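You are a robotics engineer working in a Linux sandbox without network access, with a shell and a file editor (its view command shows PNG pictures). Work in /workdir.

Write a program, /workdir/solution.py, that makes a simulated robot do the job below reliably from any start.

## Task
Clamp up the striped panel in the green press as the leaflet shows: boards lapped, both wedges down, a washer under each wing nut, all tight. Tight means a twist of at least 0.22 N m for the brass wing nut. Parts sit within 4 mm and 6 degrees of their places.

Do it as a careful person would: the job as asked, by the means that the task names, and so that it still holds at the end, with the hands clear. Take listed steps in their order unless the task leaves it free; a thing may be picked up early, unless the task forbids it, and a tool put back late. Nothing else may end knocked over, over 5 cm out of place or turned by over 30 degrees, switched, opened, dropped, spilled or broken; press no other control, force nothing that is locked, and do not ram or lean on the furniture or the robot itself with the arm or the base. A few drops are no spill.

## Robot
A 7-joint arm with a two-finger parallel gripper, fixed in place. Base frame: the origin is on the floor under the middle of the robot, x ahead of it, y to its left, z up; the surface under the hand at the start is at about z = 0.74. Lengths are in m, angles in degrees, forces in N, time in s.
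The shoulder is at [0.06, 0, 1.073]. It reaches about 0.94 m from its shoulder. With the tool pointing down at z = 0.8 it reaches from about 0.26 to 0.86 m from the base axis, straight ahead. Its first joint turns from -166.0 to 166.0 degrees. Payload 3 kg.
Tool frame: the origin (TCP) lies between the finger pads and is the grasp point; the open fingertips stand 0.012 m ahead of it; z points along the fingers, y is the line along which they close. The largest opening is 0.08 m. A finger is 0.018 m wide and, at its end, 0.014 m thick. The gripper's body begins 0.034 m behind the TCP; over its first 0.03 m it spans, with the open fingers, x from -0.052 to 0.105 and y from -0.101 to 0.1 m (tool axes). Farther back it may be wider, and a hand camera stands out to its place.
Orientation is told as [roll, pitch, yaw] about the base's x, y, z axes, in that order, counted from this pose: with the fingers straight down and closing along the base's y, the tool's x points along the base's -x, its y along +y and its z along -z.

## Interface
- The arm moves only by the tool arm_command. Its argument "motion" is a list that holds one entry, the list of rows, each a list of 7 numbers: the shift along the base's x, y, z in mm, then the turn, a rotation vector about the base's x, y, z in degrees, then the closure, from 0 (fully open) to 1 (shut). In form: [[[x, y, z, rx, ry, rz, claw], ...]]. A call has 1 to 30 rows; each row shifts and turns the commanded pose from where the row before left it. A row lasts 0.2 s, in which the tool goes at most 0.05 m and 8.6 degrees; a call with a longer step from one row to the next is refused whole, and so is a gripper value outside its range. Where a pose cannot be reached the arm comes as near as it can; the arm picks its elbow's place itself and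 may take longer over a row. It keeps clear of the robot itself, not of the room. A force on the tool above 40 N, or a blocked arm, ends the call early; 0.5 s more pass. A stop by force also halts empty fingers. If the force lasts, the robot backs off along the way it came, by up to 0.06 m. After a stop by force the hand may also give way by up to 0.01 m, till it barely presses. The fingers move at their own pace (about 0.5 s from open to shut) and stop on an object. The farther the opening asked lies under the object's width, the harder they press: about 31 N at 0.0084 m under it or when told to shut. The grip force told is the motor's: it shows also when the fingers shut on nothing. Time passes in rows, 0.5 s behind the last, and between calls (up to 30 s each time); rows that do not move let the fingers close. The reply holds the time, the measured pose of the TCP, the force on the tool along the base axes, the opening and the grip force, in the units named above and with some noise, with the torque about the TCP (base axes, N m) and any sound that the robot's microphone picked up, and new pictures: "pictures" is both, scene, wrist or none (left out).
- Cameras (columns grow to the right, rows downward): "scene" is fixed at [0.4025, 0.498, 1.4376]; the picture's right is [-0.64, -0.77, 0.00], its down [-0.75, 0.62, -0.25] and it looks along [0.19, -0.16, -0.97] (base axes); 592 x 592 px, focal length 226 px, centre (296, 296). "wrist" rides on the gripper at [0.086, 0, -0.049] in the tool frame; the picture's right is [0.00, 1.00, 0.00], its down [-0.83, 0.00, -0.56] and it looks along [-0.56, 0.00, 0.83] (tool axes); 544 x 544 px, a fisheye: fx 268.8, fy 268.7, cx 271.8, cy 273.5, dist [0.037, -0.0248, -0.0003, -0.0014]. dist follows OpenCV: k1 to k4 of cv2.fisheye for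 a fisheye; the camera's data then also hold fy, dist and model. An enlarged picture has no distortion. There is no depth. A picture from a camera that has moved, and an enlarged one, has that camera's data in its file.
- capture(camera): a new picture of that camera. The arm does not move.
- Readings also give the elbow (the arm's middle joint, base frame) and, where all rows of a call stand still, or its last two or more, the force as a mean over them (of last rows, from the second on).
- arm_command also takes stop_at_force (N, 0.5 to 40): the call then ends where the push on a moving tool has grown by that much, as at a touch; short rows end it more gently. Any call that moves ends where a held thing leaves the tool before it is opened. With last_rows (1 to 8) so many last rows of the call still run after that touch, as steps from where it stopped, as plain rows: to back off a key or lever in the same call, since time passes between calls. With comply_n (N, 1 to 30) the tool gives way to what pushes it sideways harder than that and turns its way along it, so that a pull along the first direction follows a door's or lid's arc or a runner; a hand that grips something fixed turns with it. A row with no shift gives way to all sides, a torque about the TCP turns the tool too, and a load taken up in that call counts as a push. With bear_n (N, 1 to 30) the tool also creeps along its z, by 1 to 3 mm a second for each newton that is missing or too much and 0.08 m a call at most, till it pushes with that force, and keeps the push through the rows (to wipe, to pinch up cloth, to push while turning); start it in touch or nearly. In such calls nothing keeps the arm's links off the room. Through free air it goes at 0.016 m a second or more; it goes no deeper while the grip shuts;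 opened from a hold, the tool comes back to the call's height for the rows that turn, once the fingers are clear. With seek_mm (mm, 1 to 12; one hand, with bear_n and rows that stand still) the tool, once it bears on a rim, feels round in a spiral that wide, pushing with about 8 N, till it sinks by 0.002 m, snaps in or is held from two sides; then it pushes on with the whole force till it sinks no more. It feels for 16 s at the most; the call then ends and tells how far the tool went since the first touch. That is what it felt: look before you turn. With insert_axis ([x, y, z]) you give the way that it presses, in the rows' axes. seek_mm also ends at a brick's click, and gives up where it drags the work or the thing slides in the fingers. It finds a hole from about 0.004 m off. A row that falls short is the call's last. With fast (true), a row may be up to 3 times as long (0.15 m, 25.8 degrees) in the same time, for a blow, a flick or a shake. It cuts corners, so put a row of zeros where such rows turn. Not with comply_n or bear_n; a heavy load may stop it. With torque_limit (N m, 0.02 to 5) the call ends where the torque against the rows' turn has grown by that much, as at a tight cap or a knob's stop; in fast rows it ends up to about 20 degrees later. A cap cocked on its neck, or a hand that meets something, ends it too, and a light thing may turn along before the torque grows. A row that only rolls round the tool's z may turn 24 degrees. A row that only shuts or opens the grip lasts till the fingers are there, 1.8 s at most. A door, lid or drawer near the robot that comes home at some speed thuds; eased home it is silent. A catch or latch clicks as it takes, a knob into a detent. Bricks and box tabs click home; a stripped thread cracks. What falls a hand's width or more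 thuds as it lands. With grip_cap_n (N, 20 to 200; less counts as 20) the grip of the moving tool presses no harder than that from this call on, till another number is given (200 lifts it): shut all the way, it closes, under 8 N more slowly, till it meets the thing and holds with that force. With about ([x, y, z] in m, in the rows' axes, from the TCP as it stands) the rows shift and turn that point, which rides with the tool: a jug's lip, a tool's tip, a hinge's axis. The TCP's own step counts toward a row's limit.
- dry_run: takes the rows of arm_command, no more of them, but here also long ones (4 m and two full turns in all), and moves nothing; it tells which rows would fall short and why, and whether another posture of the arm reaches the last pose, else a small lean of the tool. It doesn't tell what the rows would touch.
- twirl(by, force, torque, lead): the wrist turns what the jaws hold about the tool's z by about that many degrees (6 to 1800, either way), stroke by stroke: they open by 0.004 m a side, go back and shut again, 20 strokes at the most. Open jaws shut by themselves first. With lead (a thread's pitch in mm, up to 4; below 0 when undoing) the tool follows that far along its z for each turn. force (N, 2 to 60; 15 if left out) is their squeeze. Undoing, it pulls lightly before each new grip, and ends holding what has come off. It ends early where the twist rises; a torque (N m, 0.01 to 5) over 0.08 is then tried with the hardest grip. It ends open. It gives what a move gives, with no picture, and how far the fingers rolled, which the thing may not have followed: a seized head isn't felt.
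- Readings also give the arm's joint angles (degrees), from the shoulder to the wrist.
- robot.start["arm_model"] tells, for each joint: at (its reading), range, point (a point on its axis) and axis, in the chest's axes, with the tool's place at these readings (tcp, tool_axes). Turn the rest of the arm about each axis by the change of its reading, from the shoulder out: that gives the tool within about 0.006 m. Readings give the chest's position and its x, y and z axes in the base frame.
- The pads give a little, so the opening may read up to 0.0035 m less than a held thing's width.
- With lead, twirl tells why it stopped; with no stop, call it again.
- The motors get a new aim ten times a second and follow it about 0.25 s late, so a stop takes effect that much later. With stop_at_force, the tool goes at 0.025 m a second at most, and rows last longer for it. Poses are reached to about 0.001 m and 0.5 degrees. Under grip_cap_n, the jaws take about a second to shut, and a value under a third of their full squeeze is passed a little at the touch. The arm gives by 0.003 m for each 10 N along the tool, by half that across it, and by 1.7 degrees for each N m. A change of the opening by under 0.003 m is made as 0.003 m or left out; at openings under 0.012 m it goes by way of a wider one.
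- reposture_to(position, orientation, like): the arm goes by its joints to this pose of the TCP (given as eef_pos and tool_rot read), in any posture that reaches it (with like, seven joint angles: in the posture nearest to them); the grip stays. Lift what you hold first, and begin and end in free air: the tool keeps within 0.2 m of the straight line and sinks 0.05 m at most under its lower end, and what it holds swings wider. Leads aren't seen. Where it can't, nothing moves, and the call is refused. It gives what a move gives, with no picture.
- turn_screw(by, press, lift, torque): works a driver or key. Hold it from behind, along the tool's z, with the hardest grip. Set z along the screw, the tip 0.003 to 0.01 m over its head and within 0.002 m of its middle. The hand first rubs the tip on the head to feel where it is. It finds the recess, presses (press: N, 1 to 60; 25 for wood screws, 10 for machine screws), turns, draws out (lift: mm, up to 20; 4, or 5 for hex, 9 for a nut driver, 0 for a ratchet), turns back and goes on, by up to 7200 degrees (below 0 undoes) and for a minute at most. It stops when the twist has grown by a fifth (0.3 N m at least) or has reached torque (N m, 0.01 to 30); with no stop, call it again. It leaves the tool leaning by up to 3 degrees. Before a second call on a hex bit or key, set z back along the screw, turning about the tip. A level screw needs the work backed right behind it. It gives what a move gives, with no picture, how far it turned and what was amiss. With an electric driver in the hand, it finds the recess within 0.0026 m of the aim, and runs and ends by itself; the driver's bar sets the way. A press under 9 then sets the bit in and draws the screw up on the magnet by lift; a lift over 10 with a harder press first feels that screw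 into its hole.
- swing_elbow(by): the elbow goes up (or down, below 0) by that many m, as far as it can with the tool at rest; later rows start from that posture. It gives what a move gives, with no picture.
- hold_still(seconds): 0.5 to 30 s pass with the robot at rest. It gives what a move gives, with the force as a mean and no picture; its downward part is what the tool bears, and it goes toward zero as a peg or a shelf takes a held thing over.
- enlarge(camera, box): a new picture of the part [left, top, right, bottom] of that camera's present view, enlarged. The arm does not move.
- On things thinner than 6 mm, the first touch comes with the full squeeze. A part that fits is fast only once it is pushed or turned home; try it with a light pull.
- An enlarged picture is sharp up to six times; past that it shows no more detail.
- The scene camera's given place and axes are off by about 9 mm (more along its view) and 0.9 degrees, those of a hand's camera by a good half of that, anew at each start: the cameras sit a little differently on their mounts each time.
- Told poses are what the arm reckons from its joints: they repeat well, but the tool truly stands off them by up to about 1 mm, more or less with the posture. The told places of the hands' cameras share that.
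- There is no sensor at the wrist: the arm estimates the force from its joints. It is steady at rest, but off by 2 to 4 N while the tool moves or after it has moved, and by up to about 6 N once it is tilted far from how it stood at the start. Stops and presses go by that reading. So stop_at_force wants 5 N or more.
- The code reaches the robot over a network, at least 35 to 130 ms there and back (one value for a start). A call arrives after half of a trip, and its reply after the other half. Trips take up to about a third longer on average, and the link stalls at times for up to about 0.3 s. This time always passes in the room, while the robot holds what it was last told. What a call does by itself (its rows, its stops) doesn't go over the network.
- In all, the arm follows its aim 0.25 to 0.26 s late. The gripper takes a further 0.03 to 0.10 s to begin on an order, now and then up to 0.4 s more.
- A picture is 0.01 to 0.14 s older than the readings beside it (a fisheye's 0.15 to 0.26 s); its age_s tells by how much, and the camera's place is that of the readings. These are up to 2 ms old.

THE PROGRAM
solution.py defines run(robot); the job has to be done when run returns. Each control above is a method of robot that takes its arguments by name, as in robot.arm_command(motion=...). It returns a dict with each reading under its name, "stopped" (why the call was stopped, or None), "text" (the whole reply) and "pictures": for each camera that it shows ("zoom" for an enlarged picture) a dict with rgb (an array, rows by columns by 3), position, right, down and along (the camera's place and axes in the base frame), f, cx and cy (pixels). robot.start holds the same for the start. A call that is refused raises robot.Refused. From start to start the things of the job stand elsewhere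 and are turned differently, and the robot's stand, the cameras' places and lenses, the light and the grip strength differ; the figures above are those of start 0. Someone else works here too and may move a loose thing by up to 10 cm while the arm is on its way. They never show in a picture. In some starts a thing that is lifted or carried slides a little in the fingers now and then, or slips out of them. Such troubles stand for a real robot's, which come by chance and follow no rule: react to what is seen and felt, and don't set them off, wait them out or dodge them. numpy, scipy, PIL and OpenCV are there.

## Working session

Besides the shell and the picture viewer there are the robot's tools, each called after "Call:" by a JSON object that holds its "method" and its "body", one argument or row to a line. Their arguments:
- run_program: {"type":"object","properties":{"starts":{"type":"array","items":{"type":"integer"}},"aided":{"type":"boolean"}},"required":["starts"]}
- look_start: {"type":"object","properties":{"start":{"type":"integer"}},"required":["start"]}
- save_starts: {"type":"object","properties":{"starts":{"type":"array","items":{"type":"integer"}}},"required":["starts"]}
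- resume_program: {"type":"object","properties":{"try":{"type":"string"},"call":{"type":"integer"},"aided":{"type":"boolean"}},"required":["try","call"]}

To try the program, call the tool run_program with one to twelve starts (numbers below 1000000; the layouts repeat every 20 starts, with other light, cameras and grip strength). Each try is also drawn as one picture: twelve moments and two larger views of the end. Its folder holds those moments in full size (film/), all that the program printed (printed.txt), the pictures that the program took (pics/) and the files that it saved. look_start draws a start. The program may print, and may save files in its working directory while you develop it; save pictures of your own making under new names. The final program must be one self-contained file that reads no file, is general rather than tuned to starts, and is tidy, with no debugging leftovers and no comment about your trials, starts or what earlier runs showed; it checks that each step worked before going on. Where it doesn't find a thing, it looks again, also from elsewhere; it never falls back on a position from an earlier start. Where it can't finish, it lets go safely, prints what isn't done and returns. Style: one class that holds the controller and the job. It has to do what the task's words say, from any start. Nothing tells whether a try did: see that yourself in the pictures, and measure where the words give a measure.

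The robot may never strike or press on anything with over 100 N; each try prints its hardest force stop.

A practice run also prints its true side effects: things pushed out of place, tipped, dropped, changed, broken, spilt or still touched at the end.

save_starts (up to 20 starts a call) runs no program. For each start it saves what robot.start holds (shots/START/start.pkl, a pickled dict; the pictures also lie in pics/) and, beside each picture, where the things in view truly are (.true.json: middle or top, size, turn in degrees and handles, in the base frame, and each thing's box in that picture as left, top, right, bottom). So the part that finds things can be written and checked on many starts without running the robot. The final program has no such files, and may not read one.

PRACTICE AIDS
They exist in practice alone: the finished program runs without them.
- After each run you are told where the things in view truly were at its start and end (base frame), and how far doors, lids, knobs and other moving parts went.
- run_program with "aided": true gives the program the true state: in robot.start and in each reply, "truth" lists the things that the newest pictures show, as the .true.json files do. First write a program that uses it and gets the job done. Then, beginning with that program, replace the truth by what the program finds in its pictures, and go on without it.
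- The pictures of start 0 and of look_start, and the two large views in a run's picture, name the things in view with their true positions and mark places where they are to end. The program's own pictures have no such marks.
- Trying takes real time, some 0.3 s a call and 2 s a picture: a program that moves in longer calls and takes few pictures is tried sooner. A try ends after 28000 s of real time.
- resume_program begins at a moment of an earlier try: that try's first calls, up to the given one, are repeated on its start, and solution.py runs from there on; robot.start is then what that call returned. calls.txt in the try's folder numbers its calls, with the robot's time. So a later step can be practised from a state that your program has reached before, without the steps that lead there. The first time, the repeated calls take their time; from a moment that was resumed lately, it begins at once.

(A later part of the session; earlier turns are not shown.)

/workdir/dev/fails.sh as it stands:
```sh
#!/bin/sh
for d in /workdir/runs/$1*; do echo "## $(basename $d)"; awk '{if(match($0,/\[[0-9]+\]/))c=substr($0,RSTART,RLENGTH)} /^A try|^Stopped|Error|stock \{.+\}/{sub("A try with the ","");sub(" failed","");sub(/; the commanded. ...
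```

Call:
{"method": "run_program", "body": {
  "starts": [192,193,194,195,196,197,198,199,200,201,202,211]
}}

```text
start 192: the program ran to its end; ended at 2000 s after 1309 calls; force stops 0; side effects: none; picture: runs/056_start192/film.png
truly, at the start (base frame, m): walnut edge board middle [0.415, 0.607, 0.755], turned -57.0 degrees; pale lapped board middle [0.353, 0.796, 0.755], turned -65.0 degrees; walnut lapped board middle [0.158, 0.597, 0.755], turned -179.0 degrees; pale lapped board middle [0.38, 0.661, 0.755], turned -57.0 degrees; walnut lapped board middle [0.345, 0.715, 0.755], turned -57.0 degrees; pale edge board middle [0.235, 0.648, 0.755], turned 33.0 degrees; beech wedge middle [0.305, 0.541, 0.774], turned -57.0 degrees; beech wedge middle [0.253, 0.417, 0.751], turned -145.0 degrees; oak caul middle [0.594, 0.194, 0.756], turned 33.0 degrees; thick washer middle [0.723, 0.033, 0.758], turned -57.0 degrees; oak caul middle [0.62, 0.154, 0.756], turned 33.0 degrees; thick washer middle [0.756, 0.054, 0.758], turned -57.0 degrees; oak caul middle [0.646, 0.114, 0.756], turned 33.0 degrees; thick washer middle [0.789, 0.076, 0.758], turned -57.0 degrees; oak caul middle [0.673, 0.073, 0.756], turned 33.0 degrees; thick washer middle [0.822, 0.097, 0.758], turned -57.0 degrees
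truly, at the end (base frame, m): walnut edge board middle [0.439, 0.447, 0.783], turned -57.0 degrees; pale lapped board middle [0.489, 0.373, 0.783], turned -57.0 degrees; walnut lapped board middle [0.472, 0.398, 0.783], turned -57.0 degrees; pale lapped board middle [0.456, 0.423, 0.783], turned -57.0 degrees; walnut lapped board middle [0.505, 0.348, 0.783], turned -57.0 degrees; pale edge board middle [0.521, 0.322, 0.783], turned -57.0 degrees; beech wedge middle [0.557, 0.308, 0.786], turned 123.0 degrees; beech wedge middle [0.52, 0.284, 0.786], turned 123.0 degrees; oak caul middle [0.438, 0.347, 0.798], turned 123.0 degrees; thick washer middle [0.605, 0.298, 0.807], turned -77.0 degrees; oak caul middle [0.532, 0.408, 0.768], turned 124.0 degrees; thick washer middle [0.458, 0.519, 0.808], turned -34.0 degrees; oak caul middle [0.532, 0.408, 0.798], turned 123.0 degrees; thick washer middle [0.511, 0.237, 0.807], turned -80.0 degrees; oak caul middle [0.438, 0.347, 0.768], turned 123.0 degrees; thick washer middle [0.366, 0.457, 0.808], turned -54.0 degrees
failed tries 0 | The panel is clamped up. | == call 1309 t=2000 cpu=149 real=4909 end

start 193: the program ran to its end; ended at 2443 s after 1546 calls; force stops 0; side effects: none; picture: runs/056_start193/film.png
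truly, at the start (base frame, m): walnut edge board middle [0.54, 0.332, 0.755], turned -91.0 degrees; pale lapped board middle [0.579, 0.527, 0.755], turned -101.0 degrees; walnut lapped board middle [0.346, 0.469, 0.755], turned -1.0 degrees; pale lapped board middle [0.542, 0.396, 0.755], turned -91.0 degrees; walnut lapped board middle [0.543, 0.46, 0.755], turned -91.0 degrees; pale edge board middle [0.416, 0.467, 0.755], turned -1.0 degrees; beech wedge middle [0.414, 0.278, 0.751], turned -163.0 degrees; beech wedge middle [0.27, 0.369, 0.751], turned 85.0 degrees; oak caul middle [0.461, -0.127, 0.756], turned 4.0 degrees; thick washer middle [0.497, -0.331, 0.758], turned -86.0 degrees; oak caul middle [0.465, -0.175, 0.756], turned 4.0 degrees; thick washer middle [0.536, -0.328, 0.758], turned -86.0 degrees; oak caul middle [0.468, -0.223, 0.756], turned 4.0 degrees; thick washer middle [0.575, -0.325, 0.758], turned -86.0 degrees; oak caul middle [0.472, -0.27, 0.756], turned 4.0 degrees; thick washer middle [0.615, -0.322, 0.758], turned -86.0 degrees
truly, at the end (base frame, m): walnut edge board middle [0.471, 0.162, 0.783], turned -90.0 degrees; pale lapped board middle [0.472, 0.133, 0.783], turned -90.0 degrees; walnut lapped board middle [0.472, 0.103, 0.783], turned -90.0 degrees; pale lapped board middle [0.473, 0.073, 0.783], turned -90.0 degrees; walnut lapped board middle [0.473, 0.043, 0.783], turned -90.0 degrees; pale edge board middle [0.473, 0.013, 0.783], turned -90.0 degrees; beech wedge middle [0.451, -0.018, 0.786], turned 91.0 degrees; beech wedge middle [0.495, -0.018, 0.786], turned -89.0 degrees; oak caul middle [0.416, 0.079, 0.798], turned 91.0 degrees; thick washer middle [0.529, -0.053, 0.807], turned -66.0 degrees; oak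 caul middle [0.528, 0.079, 0.798], turned 90.0 degrees; thick washer middle [0.418, -0.054, 0.807], turned -68.0 degrees; oak caul middle [0.416, 0.078, 0.768], turned 91.0 degrees; thick washer middle [0.527, 0.212, 0.808], turned -69.0 degrees; oak caul middle [0.528, 0.08, 0.768], turned 91.0 degrees; thick washer middle [0.416, 0.211, 0.808], turned -66.0 degrees
failed tries 3 | The panel is clamped up. | == call 1546 t=2443 cpu=266 real=5484 end

start 194: the program ran to its end; ended at 2060 s after 1371 calls; force stops 0; side effects: none; picture: runs/056_start194/film.png
truly, at the start (base frame, m): walnut edge board middle [0.499, 0.424, 0.755], turned -82.0 degrees; pale lapped board middle [0.473, 0.614, 0.755], turned -82.0 degrees; walnut lapped board middle [0.285, 0.529, 0.755], turned 8.0 degrees; pale lapped board middle [0.49, 0.487, 0.755], turned -82.0 degrees; walnut lapped board middle [0.482, 0.551, 0.755], turned -82.0 degrees; pale edge board middle [0.354, 0.538, 0.755], turned 8.0 degrees; beech wedge middle [0.329, 0.406, 0.774], turned 130.0 degrees; beech wedge middle [0.279, 0.415, 0.774], turned -168.0 degrees; oak caul middle [0.486, 0.0, 0.756], turned 8.0 degrees; thick washer middle [0.536, -0.201, 0.758], turned -82.0 degrees; oak caul middle [0.493, -0.047, 0.756], turned 8.0 degrees; thick washer middle [0.575, -0.195, 0.758], turned -82.0 degrees; oak caul middle [0.5, -0.095, 0.756], turned 8.0 degrees; thick washer middle [0.614, -0.189, 0.758], turned -82.0 degrees; oak caul middle [0.507, -0.142, 0.756], turned 8.0 degrees; thick washer middle [0.653, -0.184, 0.758], turned -82.0 degrees
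truly, at the end (base frame, m): walnut edge board middle [0.45, 0.282, 0.783], turned -82.0 degrees; pale lapped board middle [0.455, 0.253, 0.783], turned -82.0 degrees; walnut lapped board middle [0.459, 0.223, 0.783], turned -82.0 degrees; pale lapped board middle [0.463, 0.194, 0.783], turned -82.0 degrees; walnut lapped board middle [0.467, 0.164, 0.783], turned -82.0 degrees; pale edge board middle [0.472, 0.134, 0.783], turned -82.0 degrees; beech wedge middle [0.454, 0.1, 0.786], turned -82.0 degrees; beech wedge middle [0.498, 0.106, 0.786], turned 98.0 degrees; oak caul middle [0.407, 0.191, 0.798], turned 98.0 degrees; thick washer middle [0.388, 0.322, 0.808], turned -104.0 degrees; oak caul middle [0.518, 0.207, 0.798], turned 98.0 degrees; thick washer middle [0.498, 0.339, 0.808], turned -59.0 degrees; oak caul middle [0.517, 0.207, 0.768], turned 98.0 degrees; thick washer middle [0.537, 0.077, 0.807], turned -59.0 degrees; oak caul middle [0.406, 0.191, 0.768], turned 98.0 degrees; thick washer middle [0.426, 0.062, 0.807], turned -59.0 degrees
failed tries 5 | The panel is clamped up. | == call 1371 t=2060 cpu=148 real=4815 end

start 195: the program ran to its end; ended at 1924 s after 1243 calls; force stops 0; side effects: none; picture: runs/056_start195/film.png
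truly, at the start (base frame, m): walnut edge board middle [0.175, 0.647, 0.755], turned -52.0 degrees; pale lapped board middle [0.057, 0.798, 0.755], turned -52.0 degrees; walnut lapped board middle [-0.111, 0.67, 0.755], turned -146.0 degrees; pale lapped board middle [0.136, 0.697, 0.755], turned -52.0 degrees; walnut lapped board middle [0.096, 0.748, 0.755], turned -52.0 degrees; pale edge board middle [-0.007, 0.672, 0.755], turned 38.0 degrees; beech wedge middle [-0.003, 0.523, 0.774], turned 80.0 degrees; beech wedge middle [0.076, 0.492, 0.752], turned -53.0 degrees; oak caul middle [0.412, 0.273, 0.756], turned 37.0 degrees; thick washer middle [0.553, 0.121, 0.758], turned -53.0 degrees; oak caul middle [0.441, 0.235, 0.756], turned 37.0 degrees; thick washer middle [0.584, 0.145, 0.758], turned -53.0 degrees; oak caul middle [0.47, 0.196, 0.756], turned 37.0 degrees; thick washer middle [0.616, 0.168, 0.758], turned -53.0 degrees; oak caul middle [0.499, 0.158, 0.756], turned 37.0 degrees; thick washer middle [0.647, 0.192, 0.758], turned -53.0 degrees
truly, at the end (base frame, m): walnut edge board middle [0.232, 0.508, 0.783], turned -52.0 degrees; pale lapped board middle [0.287, 0.437, 0.783], turned -52.0 degrees; walnut lapped board middle [0.304, 0.413, 0.783], turned -52.0 degrees; pale lapped board middle [0.25, 0.485, 0.783], turned -52.0 degrees; walnut lapped board middle [0.268, 0.461, 0.783], turned -52.0 degrees; pale edge board middle [0.324, 0.39, 0.783], turned -52.0 degrees; beech wedge middle [0.36, 0.379, 0.786], turned -53.0 degrees; beech wedge middle [0.325, 0.352, 0.786], turned -53.0 degrees; oak caul middle [0.238, 0.408, 0.798], turned -52.0 degrees; thick washer middle [0.247, 0.581, 0.808], turned -31.0 degrees; oak caul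 middle [0.238, 0.407, 0.768], turned 127.0 degrees; thick washer middle [0.319, 0.304, 0.808], turned -30.0 degrees; oak caul middle [0.327, 0.476, 0.768], turned 127.0 degrees; thick washer middle [0.158, 0.514, 0.808], turned -153.0 degrees; oak caul middle [0.327, 0.476, 0.798], turned 128.0 degrees; thick washer middle [0.408, 0.372, 0.807], turned -30.0 degrees
failed tries 3 | The panel is clamped up. | == call 1243 t=1924 cpu=131 real=4784 end

start 196: the program ran to its end; ended at 1977 s after 1285 calls; force stops 0; side effects: none; picture: runs/056_start196/film.png
truly, at the start (base frame, m): walnut edge board middle [0.446, 0.492, 0.755], turned -96.0 degrees; pale lapped board middle [0.507, 0.726, 0.755], turned -87.0 degrees; walnut lapped board middle [0.235, 0.596, 0.755], turned 10.0 degrees; pale lapped board middle [0.441, 0.562, 0.755], turned -80.0 degrees; walnut lapped board middle [0.431, 0.625, 0.755], turned -80.0 degrees; pale edge board middle [0.304, 0.607, 0.755], turned 10.0 degrees; beech wedge middle [0.176, 0.462, 0.751], turned -83.0 degrees; beech wedge middle [0.28, 0.48, 0.774], turned -180.0 degrees; oak caul middle [0.443, 0.058, 0.756], turned 6.0 degrees; thick washer middle [0.485, -0.144, 0.758], turned -84.0 degrees; oak caul middle [0.448, 0.011, 0.756], turned 6.0 degrees; thick washer middle [0.524, -0.14, 0.758], turned -84.0 degrees; oak caul middle [0.453, -0.037, 0.756], turned 6.0 degrees; thick washer middle [0.563, -0.136, 0.758], turned -84.0 degrees; oak caul middle [0.447, -0.089, 0.756], turned -178.0 degrees; thick washer middle [0.603, -0.131, 0.758], turned -84.0 degrees
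truly, at the end (base frame, m): walnut edge board middle [0.403, 0.348, 0.783], turned -81.0 degrees; pale lapped board middle [0.416, 0.259, 0.783], turned -81.0 degrees; walnut lapped board middle [0.412, 0.289, 0.783], turned -81.0 degrees; pale lapped board middle [0.407, 0.318, 0.783], turned -81.0 degrees; walnut lapped board middle [0.421, 0.23, 0.783], turned -81.0 degrees; pale edge board middle [0.425, 0.199, 0.783], turned -81.0 degrees; beech wedge middle [0.407, 0.166, 0.786], turned -82.0 degrees; beech wedge middle [0.451, 0.173, 0.786], turned 99.0 degrees; oak caul middle [0.359, 0.257, 0.798], turned 99.0 degrees; thick washer middle [0.49, 0.144, 0.807], turned -59.0 degrees; oak caul middle [0.359, 0.257, 0.768], turned 99.0 degrees; thick washer middle [0.379, 0.127, 0.807], turned -58.0 degrees; oak caul middle [0.47, 0.274, 0.768], turned 99.0 degrees; thick washer middle [0.45, 0.404, 0.808], turned -58.0 degrees; oak caul middle [0.47, 0.274, 0.798], turned -81.0 degrees; thick washer middle [0.339, 0.387, 0.808], turned -59.0 degrees
failed tries 0 | The panel is clamped up. | == call 1285 t=1977 cpu=156 real=4869 end

start 197: the program ran to its end; ended at 1834 s after 1236 calls; force stops 0; side effects: none; picture: runs/056_start197/film.png
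truly, at the start (base frame, m): walnut edge board middle [0.59, -0.039, 0.755], turned -138.0 degrees; pale lapped board middle [0.849, 0.019, 0.755], turned -162.0 degrees; walnut lapped board middle [0.581, 0.158, 0.755], turned -44.0 degrees; pale lapped board middle [0.675, -0.029, 0.755], turned -134.0 degrees; walnut lapped board middle [0.72, 0.016, 0.755], turned -134.0 degrees; pale edge board middle [0.631, 0.109, 0.755], turned -44.0 degrees; beech wedge middle [0.521, 0.061, 0.774], turned -94.0 degrees; beech wedge middle [0.41, 0.057, 0.752], turned 26.0 degrees; oak caul middle [0.254, -0.316, 0.756], turned -43.0 degrees; thick washer middle [0.127, -0.48, 0.758], turned -133.0 degrees; oak caul middle [0.221, -0.351, 0.756], turned -43.0 degrees; thick washer middle [0.156, -0.507, 0.758], turned -133.0 degrees; oak caul middle [0.188, -0.386, 0.756], turned -43.0 degrees; thick washer middle [0.185, -0.534, 0.758], turned -133.0 degrees; oak caul middle [0.155, -0.421, 0.756], turned -43.0 degrees; thick washer middle [0.214, -0.561, 0.758], turned -133.0 degrees
truly, at the end (base frame, m): walnut edge board middle [0.481, -0.136, 0.783], turned -136.0 degrees; pale lapped board middle [0.417, -0.199, 0.783], turned -136.0 degrees; walnut lapped board middle [0.438, -0.178, 0.783], turned -136.0 degrees; pale lapped board middle [0.46, -0.157, 0.783], turned -136.0 degrees; walnut lapped board middle [0.395, -0.219, 0.783], turned -136.0 degrees; pale edge board middle [0.374, -0.24, 0.783], turned -136.0 degrees; beech wedge middle [0.366, -0.277, 0.786], turned 43.0 degrees; beech wedge middle [0.336, -0.246, 0.786], turned -137.0 degrees; oak caul middle [0.382, -0.154, 0.798], turned 44.0 degrees; thick washer middle [0.288, -0.246, 0.807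], turned -113.0 degrees; oak caul middle [0.382, -0.154, 0.768], turned 44.0 degrees; thick washer middle [0.365, -0.326, 0.807], turned -114.0 degrees; oak caul middle [0.46, -0.235, 0.768], turned 44.0 degrees; thick washer middle [0.555, -0.142, 0.808], turned -113.0 degrees; oak caul middle [0.46, -0.235, 0.798], turned 44.0 degrees; thick washer middle [0.477, -0.062, 0.808], turned -114.0 degrees
failed tries 0 | The panel is clamped up. | == call 1236 t=1834 cpu=125 real=4705 end

start 198: the program ran to its end; ended at 1693 s after 1120 calls; force stops 0; side effects: none; picture: runs/056_start198/film.png
truly, at the start (base frame, m): walnut edge board middle [0.25, 0.633, 0.755], turned -45.0 degrees; pale lapped board middle [0.115, 0.769, 0.755], turned -45.0 degrees; walnut lapped board middle [-0.044, 0.652, 0.755], turned 58.0 degrees; pale lapped board middle [0.205, 0.678, 0.755], turned -45.0 degrees; walnut lapped board middle [0.16, 0.724, 0.755], turned -45.0 degrees; pale edge board middle [0.066, 0.637, 0.755], turned 45.0 degrees; beech wedge middle [0.07, 0.45, 0.766], turned 124.0 degrees; beech wedge middle [0.04, 0.507, 0.774], turned 97.0 degrees; oak caul middle [0.442, 0.262, 0.748], turned 28.0 degrees; thick washer middle [0.612, 0.074, 0.758], turned -57.0 degrees; oak caul middle [0.509, 0.194, 0.756], turned 33.0 degrees; thick washer middle [0.645, 0.095, 0.758], turned -57.0 degrees; oak caul middle [0.535, 0.154, 0.756], turned 33.0 degrees; thick washer middle [0.678, 0.117, 0.758], turned -57.0 degrees; oak caul middle [0.561, 0.114, 0.756], turned 33.0 degrees; thick washer middle [0.711, 0.139, 0.758], turned -57.0 degrees
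truly, at the end (base frame, m): walnut edge board middle [0.285, 0.478, 0.783], turned -51.0 degrees; pale lapped board middle [0.305, 0.455, 0.783], turned -51.0 degrees; walnut lapped board middle [0.324, 0.432, 0.783], turned -51.0 degrees; pale lapped board middle [0.343, 0.409, 0.783], turned -50.0 degrees; walnut lapped board middle [0.362, 0.386, 0.783], turned -50.0 degrees; pale edge board middle [0.381, 0.363, 0.783], turned -50.0 degrees; beech wedge middle [0.383, 0.325, 0.786], turned -51.0 degrees; beech wedge middle [0.417, 0.353, 0.786], turned 130.0 degrees; oak caul middle [0.295, 0.378, 0.798], turned 129.0 degrees; thick washer middle [0.465, 0.348, 0.808], turned -29.0 degrees; oak caul middle [0.382, 0.449, 0.768], turned 130.0 degrees; thick washer middle [0.38, 0.276, 0.807], turned 152.0 degrees; oak caul middle [0.296, 0.377, 0.768], turned 130.0 degrees; thick washer middle [0.297, 0.551, 0.808], turned -52.0 degrees; oak caul middle [0.382, 0.449, 0.798], turned 130.0 degrees; thick washer middle [0.211, 0.48, 0.808], turned 154.0 degrees
failed tries 2 | The panel is clamped up. | == call 1120 t=1693 cpu=95 real=4406 end

start 199: the program ran to its end; ended at 1776 s after 1151 calls; force stops 0; side effects: none; picture: runs/056_start199/film.png
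truly, at the start (base frame, m): walnut edge board middle [0.458, 0.429, 0.755], turned -77.0 degrees; pale lapped board middle [0.415, 0.616, 0.755], turned -77.0 degrees; walnut lapped board middle [0.236, 0.513, 0.755], turned 13.0 degrees; pale lapped board middle [0.492, 0.509, 0.755], turned -74.0 degrees; walnut lapped board middle [0.429, 0.554, 0.755], turned -77.0 degrees; pale edge board middle [0.304, 0.528, 0.755], turned 13.0 degrees; beech wedge middle [0.334, 0.341, 0.755], turned 34.0 degrees; beech wedge middle [0.411, 0.361, 0.766], turned 27.0 degrees; oak caul middle [0.441, -0.04, 0.756], turned 5.0 degrees; thick washer middle [0.479, -0.244, 0.758], turned -85.0 degrees; oak caul middle [0.445, -0.088, 0.756], turned 5.0 degrees; thick washer middle [0.518, -0.241, 0.758], turned -85.0 degrees; oak caul middle [0.449, -0.136, 0.756], turned 5.0 degrees; thick washer middle [0.557, -0.237, 0.758], turned -85.0 degrees; oak caul middle [0.453, -0.184, 0.756], turned 5.0 degrees; thick washer middle [0.597, -0.234, 0.758], turned -85.0 degrees
truly, at the end (base frame, m): walnut edge board middle [0.41, 0.249, 0.783], turned -84.0 degrees; pale lapped board middle [0.413, 0.219, 0.783], turned -84.0 degrees; walnut lapped board middle [0.422, 0.13, 0.783], turned -84.0 degrees; pale lapped board middle [0.419, 0.16, 0.783], turned -84.0 degrees; walnut lapped board middle [0.416, 0.19, 0.783], turned -84.0 degrees; pale edge board middle [0.425, 0.1, 0.783], turned -84.0 degrees; beech wedge middle [0.406, 0.067, 0.786], turned 96.0 degrees; beech wedge middle [0.45, 0.072, 0.786], turned -84.0 degrees; oak caul middle [0.362, 0.159, 0.798], turned 96.0 degrees; thick washer middle [0.349, 0.292, 0.808], turned -105.0 degrees; oak caul middle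 [0.362, 0.16, 0.768], turned 96.0 degrees; thick washer middle [0.376, 0.029, 0.808], turned -107.0 degrees; oak caul middle [0.474, 0.171, 0.798], turned 96.0 degrees; thick washer middle [0.487, 0.04, 0.807], turned -108.0 degrees; oak caul middle [0.474, 0.171, 0.768], turned 96.0 degrees; thick washer middle [0.46, 0.303, 0.808], turned -61.0 degrees
failed tries 0 | The panel is clamped up. | == call 1151 t=1776 cpu=123 real=4712 end

start 200: the program ran to its end; ended at 1619 s after 1105 calls; force stops 0; side effects: none; picture: runs/056_start200/film.png
truly, at the start (base frame, m): walnut edge board middle [0.543, 0.47, 0.755], turned -82.0 degrees; pale lapped board middle [0.517, 0.66, 0.755], turned -82.0 degrees; walnut lapped board middle [0.288, 0.632, 0.755], turned -1.0 degrees; pale lapped board middle [0.534, 0.534, 0.755], turned -82.0 degrees; walnut lapped board middle [0.525, 0.597, 0.755], turned -82.0 degrees; pale edge board middle [0.398, 0.583, 0.755], turned 8.0 degrees; beech wedge middle [0.335, 0.464, 0.774], turned -123.0 degrees; beech wedge middle [0.321, 0.414, 0.774], turned 31.0 degrees; oak caul middle [0.536, 0.021, 0.756], turned 2.0 degrees; thick washer middle [0.564, -0.184, 0.758], turned -88.0 degrees; oak caul middle [0.538, -0.027, 0.756], turned 2.0 degrees; thick washer middle [0.604, -0.182, 0.758], turned -88.0 degrees; oak caul middle [0.54, -0.075, 0.756], turned 2.0 degrees; thick washer middle [0.643, -0.18, 0.758], turned -88.0 degrees; oak caul middle [0.542, -0.123, 0.756], turned 2.0 degrees; thick washer middle [0.683, -0.179, 0.758], turned -88.0 degrees
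truly, at the end (base frame, m): walnut edge board middle [0.498, 0.328, 0.783], turned -83.0 degrees; pale lapped board middle [0.51, 0.239, 0.783], turned -83.0 degrees; walnut lapped board middle [0.506, 0.269, 0.783], turned -83.0 degrees; pale lapped board middle [0.502, 0.298, 0.783], turned -83.0 degrees; walnut lapped board middle [0.513, 0.21, 0.783], turned -83.0 degrees; pale edge board middle [0.516, 0.179, 0.783], turned -84.0 degrees; beech wedge middle [0.541, 0.151, 0.786], turned -84.0 degrees; beech wedge middle [0.498, 0.146, 0.786], turned -84.0 degrees; oak caul middle [0.453, 0.239, 0.798], turned 97.0 degrees; thick washer middle [0.548, 0.382, 0.808], turned 120.0 degrees; oak caul middle [0.564, 0.251, 0.798], turned 97.0 degrees; thick washer middle [0.437, 0.37, 0.808], turned -60.0 degrees; oak caul middle [0.563, 0.251, 0.768], turned 97.0 degrees; thick washer middle [0.468, 0.108, 0.807], turned -61.0 degrees; oak caul middle [0.452, 0.239, 0.768], turned 97.0 degrees; thick washer middle [0.579, 0.121, 0.808], turned 118.0 degrees
failed tries 0 | The panel is clamped up. | == call 1105 t=1619 cpu=100 real=4340 end

start 201: the program ran to its end; ended at 1828 s after 1202 calls; force stops 0; side effects: none; picture: runs/056_start201/film.png
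truly, at the start (base frame, m): walnut edge board middle [0.494, 0.459, 0.755], turned -85.0 degrees; pale lapped board middle [0.479, 0.651, 0.755], turned -85.0 degrees; walnut lapped board middle [0.272, 0.636, 0.755], turned 3.0 degrees; pale lapped board middle [0.489, 0.523, 0.755], turned -85.0 degrees; walnut lapped board middle [0.484, 0.587, 0.755], turned -85.0 degrees; pale edge board middle [0.351, 0.614, 0.755], turned 4.0 degrees; beech wedge middle [0.382, 0.427, 0.774], turned -24.0 degrees; beech wedge middle [0.3, 0.362, 0.752], turned -104.0 degrees; oak caul middle [0.461, 0.021, 0.756], turned 6.0 degrees; thick washer middle [0.479, -0.196, 0.758], turned -86.0 degrees; oak caul middle [0.539, -0.025, 0.756], turned 3.0 degrees; thick washer middle [0.518, -0.193, 0.758], turned -86.0 degrees; oak caul middle [0.451, -0.088, 0.756], turned 4.0 degrees; thick washer middle [0.558, -0.191, 0.758], turned -86.0 degrees; oak caul middle [0.455, -0.136, 0.756], turned 4.0 degrees; thick washer middle [0.597, -0.188, 0.758], turned -86.0 degrees
truly, at the end (base frame, m): walnut edge board middle [0.44, 0.304, 0.783], turned -86.0 degrees; pale lapped board middle [0.443, 0.275, 0.783], turned -86.0 degrees; walnut lapped board middle [0.45, 0.185, 0.783], turned -86.0 degrees; pale lapped board middle [0.448, 0.215, 0.783], turned -86.0 degrees; walnut lapped board middle [0.445, 0.245, 0.783], turned -86.0 degrees; pale edge board middle [0.452, 0.155, 0.783], turned -86.0 degrees; beech wedge middle [0.475, 0.126, 0.786], turned -86.0 degrees; beech wedge middle [0.432, 0.123, 0.786], turned -86.0 degrees; oak caul middle [0.39, 0.218, 0.798], turned 94.0 degrees; thick washer middle [0.399, 0.086, 0.807], turned -80.0 degrees; oak caul middle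 [0.502, 0.225, 0.798], turned 94.0 degrees; thick washer middle [0.492, 0.357, 0.808], turned -83.0 degrees; oak caul middle [0.501, 0.226, 0.768], turned 94.0 degrees; thick washer middle [0.381, 0.349, 0.808], turned -82.0 degrees; oak caul middle [0.39, 0.217, 0.768], turned 94.0 degrees; thick washer middle [0.512, 0.094, 0.808], turned -64.0 degrees
failed tries 1 | The panel is clamped up. | == call 1202 t=1828 cpu=127 real=4670 end

start 202: the program ran to its end; ended at 1781 s after 1231 calls; force stops 1, the hardest at 83 N; side effects: none; picture: runs/056_start202/film.png
truly, at the start (base frame, m): walnut edge board middle [0.514, 0.323, 0.755], turned -85.0 degrees; pale lapped board middle [0.556, 0.524, 0.755], turned 111.0 degrees; walnut lapped board middle [0.305, 0.438, 0.755], turned 5.0 degrees; pale lapped board middle [0.606, 0.396, 0.754], turned -83.0 degrees; walnut lapped board middle [0.503, 0.451, 0.755], turned -85.0 degrees; pale edge board middle [0.36, 0.474, 0.755], turned -170.0 degrees; beech wedge middle [0.375, 0.297, 0.774], turned -174.0 degrees; beech wedge middle [0.403, 0.352, 0.774], turned -67.0 degrees; oak caul middle [0.471, -0.118, 0.756], turned 4.0 degrees; thick washer middle [0.504, -0.323, 0.758], turned -86.0 degrees; oak caul middle [0.474, -0.166, 0.756], turned 4.0 degrees; thick washer middle [0.543, -0.32, 0.758], turned -86.0 degrees; oak caul middle [0.477, -0.214, 0.756], turned 4.0 degrees; thick washer middle [0.582, -0.318, 0.758], turned -86.0 degrees; oak caul middle [0.48, -0.262, 0.756], turned 4.0 degrees; thick washer middle [0.622, -0.315, 0.758], turned -86.0 degrees
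truly, at the end (base frame, m): walnut edge board middle [0.462, 0.181, 0.783], turned -87.0 degrees; pale lapped board middle [0.464, 0.151, 0.783], turned -87.0 degrees; walnut lapped board middle [0.466, 0.121, 0.783], turned -87.0 degrees; pale lapped board middle [0.467, 0.092, 0.783], turned -87.0 degrees; walnut lapped board middle [0.469, 0.062, 0.783], turned -87.0 degrees; pale edge board middle [0.471, 0.032, 0.783], turned -87.0 degrees; beech wedge middle [0.494, 0.002, 0.786], turned 93.0 degrees; beech wedge middle [0.45, 0.0, 0.786], turned 93.0 degrees; oak caul middle [0.41, 0.094, 0.798], turned 94.0 degrees; thick washer middle [0.53, -0.031, 0.807], turned -64.0 degrees; oak caul middle [0.523, 0.101, 0.768], turned 93.0 degrees; thick washer middle [0.403, 0.227, 0.808], turned -64.0 degrees; oak caul middle [0.522, 0.101, 0.798], turned 94.0 degrees; thick washer middle [0.418, -0.037, 0.807], turned -64.0 degrees; oak caul middle [0.411, 0.094, 0.768], turned 94.0 degrees; thick washer middle [0.514, 0.233, 0.808], turned -65.0 degrees
failed tries 2 | The panel is clamped up. | == call 1231 t=1781 cpu=123 real=4484 end

start 211: the program ran to its end; ended at 1795 s after 1187 calls; force stops 0; side effects: none; picture: runs/056_start211/film.png
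truly, at the start (base frame, m): walnut edge board middle [0.444, 0.537, 0.755], turned -87.0 degrees; pale lapped board middle [0.436, 0.729, 0.755], turned -87.0 degrees; walnut lapped board middle [0.25, 0.631, 0.755], turned 6.0 degrees; pale lapped board middle [0.442, 0.601, 0.755], turned -87.0 degrees; walnut lapped board middle [0.439, 0.665, 0.755], turned -87.0 degrees; pale edge board middle [0.311, 0.664, 0.755], turned 3.0 degrees; beech wedge middle [0.402, 0.471, 0.766], turned 168.0 degrees; beech wedge middle [0.332, 0.551, 0.774], turned -92.0 degrees; oak caul middle [0.45, 0.076, 0.756], turned 5.0 degrees; thick washer middle [0.488, -0.128, 0.758], turned -85.0 degrees; oak caul middle [0.455, 0.028, 0.756], turned 5.0 degrees; thick washer middle [0.527, -0.124, 0.758], turned -85.0 degrees; oak caul middle [0.459, -0.02, 0.756], turned 5.0 degrees; thick washer middle [0.567, -0.121, 0.758], turned -85.0 degrees; oak caul middle [0.463, -0.068, 0.756], turned 5.0 degrees; thick washer middle [0.606, -0.118, 0.758], turned -85.0 degrees
truly, at the end (base frame, m): walnut edge board middle [0.421, 0.361, 0.783], turned -83.0 degrees; pale lapped board middle [0.432, 0.272, 0.783], turned -83.0 degrees; walnut lapped board middle [0.429, 0.302, 0.783], turned -83.0 degrees; pale lapped board middle [0.425, 0.332, 0.783], turned -83.0 degrees; walnut lapped board middle [0.437, 0.243, 0.783], turned -83.0 degrees; pale edge board middle [0.441, 0.213, 0.783], turned -83.0 degrees; beech wedge middle [0.422, 0.18, 0.786], turned 97.0 degrees; beech wedge middle [0.466, 0.185, 0.786], turned 97.0 degrees; oak caul middle [0.376, 0.272, 0.798], turned 97.0 degrees; thick washer middle [0.505, 0.155, 0.808], turned -61.0 degrees; oak caul middle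 [0.487, 0.285, 0.798], turned 98.0 degrees; thick washer middle [0.359, 0.402, 0.808], turned -61.0 degrees; oak caul middle [0.487, 0.285, 0.768], turned 97.0 degrees; thick washer middle [0.393, 0.141, 0.807], turned -61.0 degrees; oak caul middle [0.375, 0.271, 0.768], turned 97.0 degrees; thick washer middle [0.469, 0.417, 0.808], turned -106.0 degrees
failed tries 0 | The panel is clamped up. | == call 1187 t=1794 cpu=119 real=4526 end
```

```bash
cd /workdir && sh dev/fails.sh 056 | cut -c1-220 | head -60; grep -n "passed its limit" runs/056_start202/out.txt | cut -c1-400
```

```text
## 056_start192
## 056_start193
[761] nut: way row 12: the held thing left the tool
[849] nut: way row 4: the held thing left the tool
[1003] nut: way row 8: the held thing left the tool
## 056_start194
[575] washer: way row 11: the held thing left the tool
[707] washer: the washer is no longer where it was.
[751] washer: the washer has slipped out of the fingers.
[865] nut: way row 6: the held thing left the tool
[1122] nut: way row 5: the held thing left the tool
## 056_start195
[218] first board: way row 4: the held thing left the tool
[651] washer: way row 21: the held thing left the tool
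[790] nut: way row 5: the held thing left the tool
## 056_start196
## 056_start197
## 056_start198
[252] lapped board: way row 8: the held thing left the tool
[604] washer: way row 21: the held thing left the tool
## 056_start199
## 056_start200
## 056_start201
[229] lapped board: the lapped board is no longer where it was.
## 056_start202
[384] last board: way row 6: the held thing left the tool
[538] caul: way row 3: the held thing left the tool
## 056_start211
132:   [481] arm_command stopped: stopped in row 2: the force on the tool passed its limit at 83 N (the  [0.4025, 0.3532, 0.795] [-0.2, 0.2, 0.3] [-0.03, 0.1, 0.13] 0.0249
```

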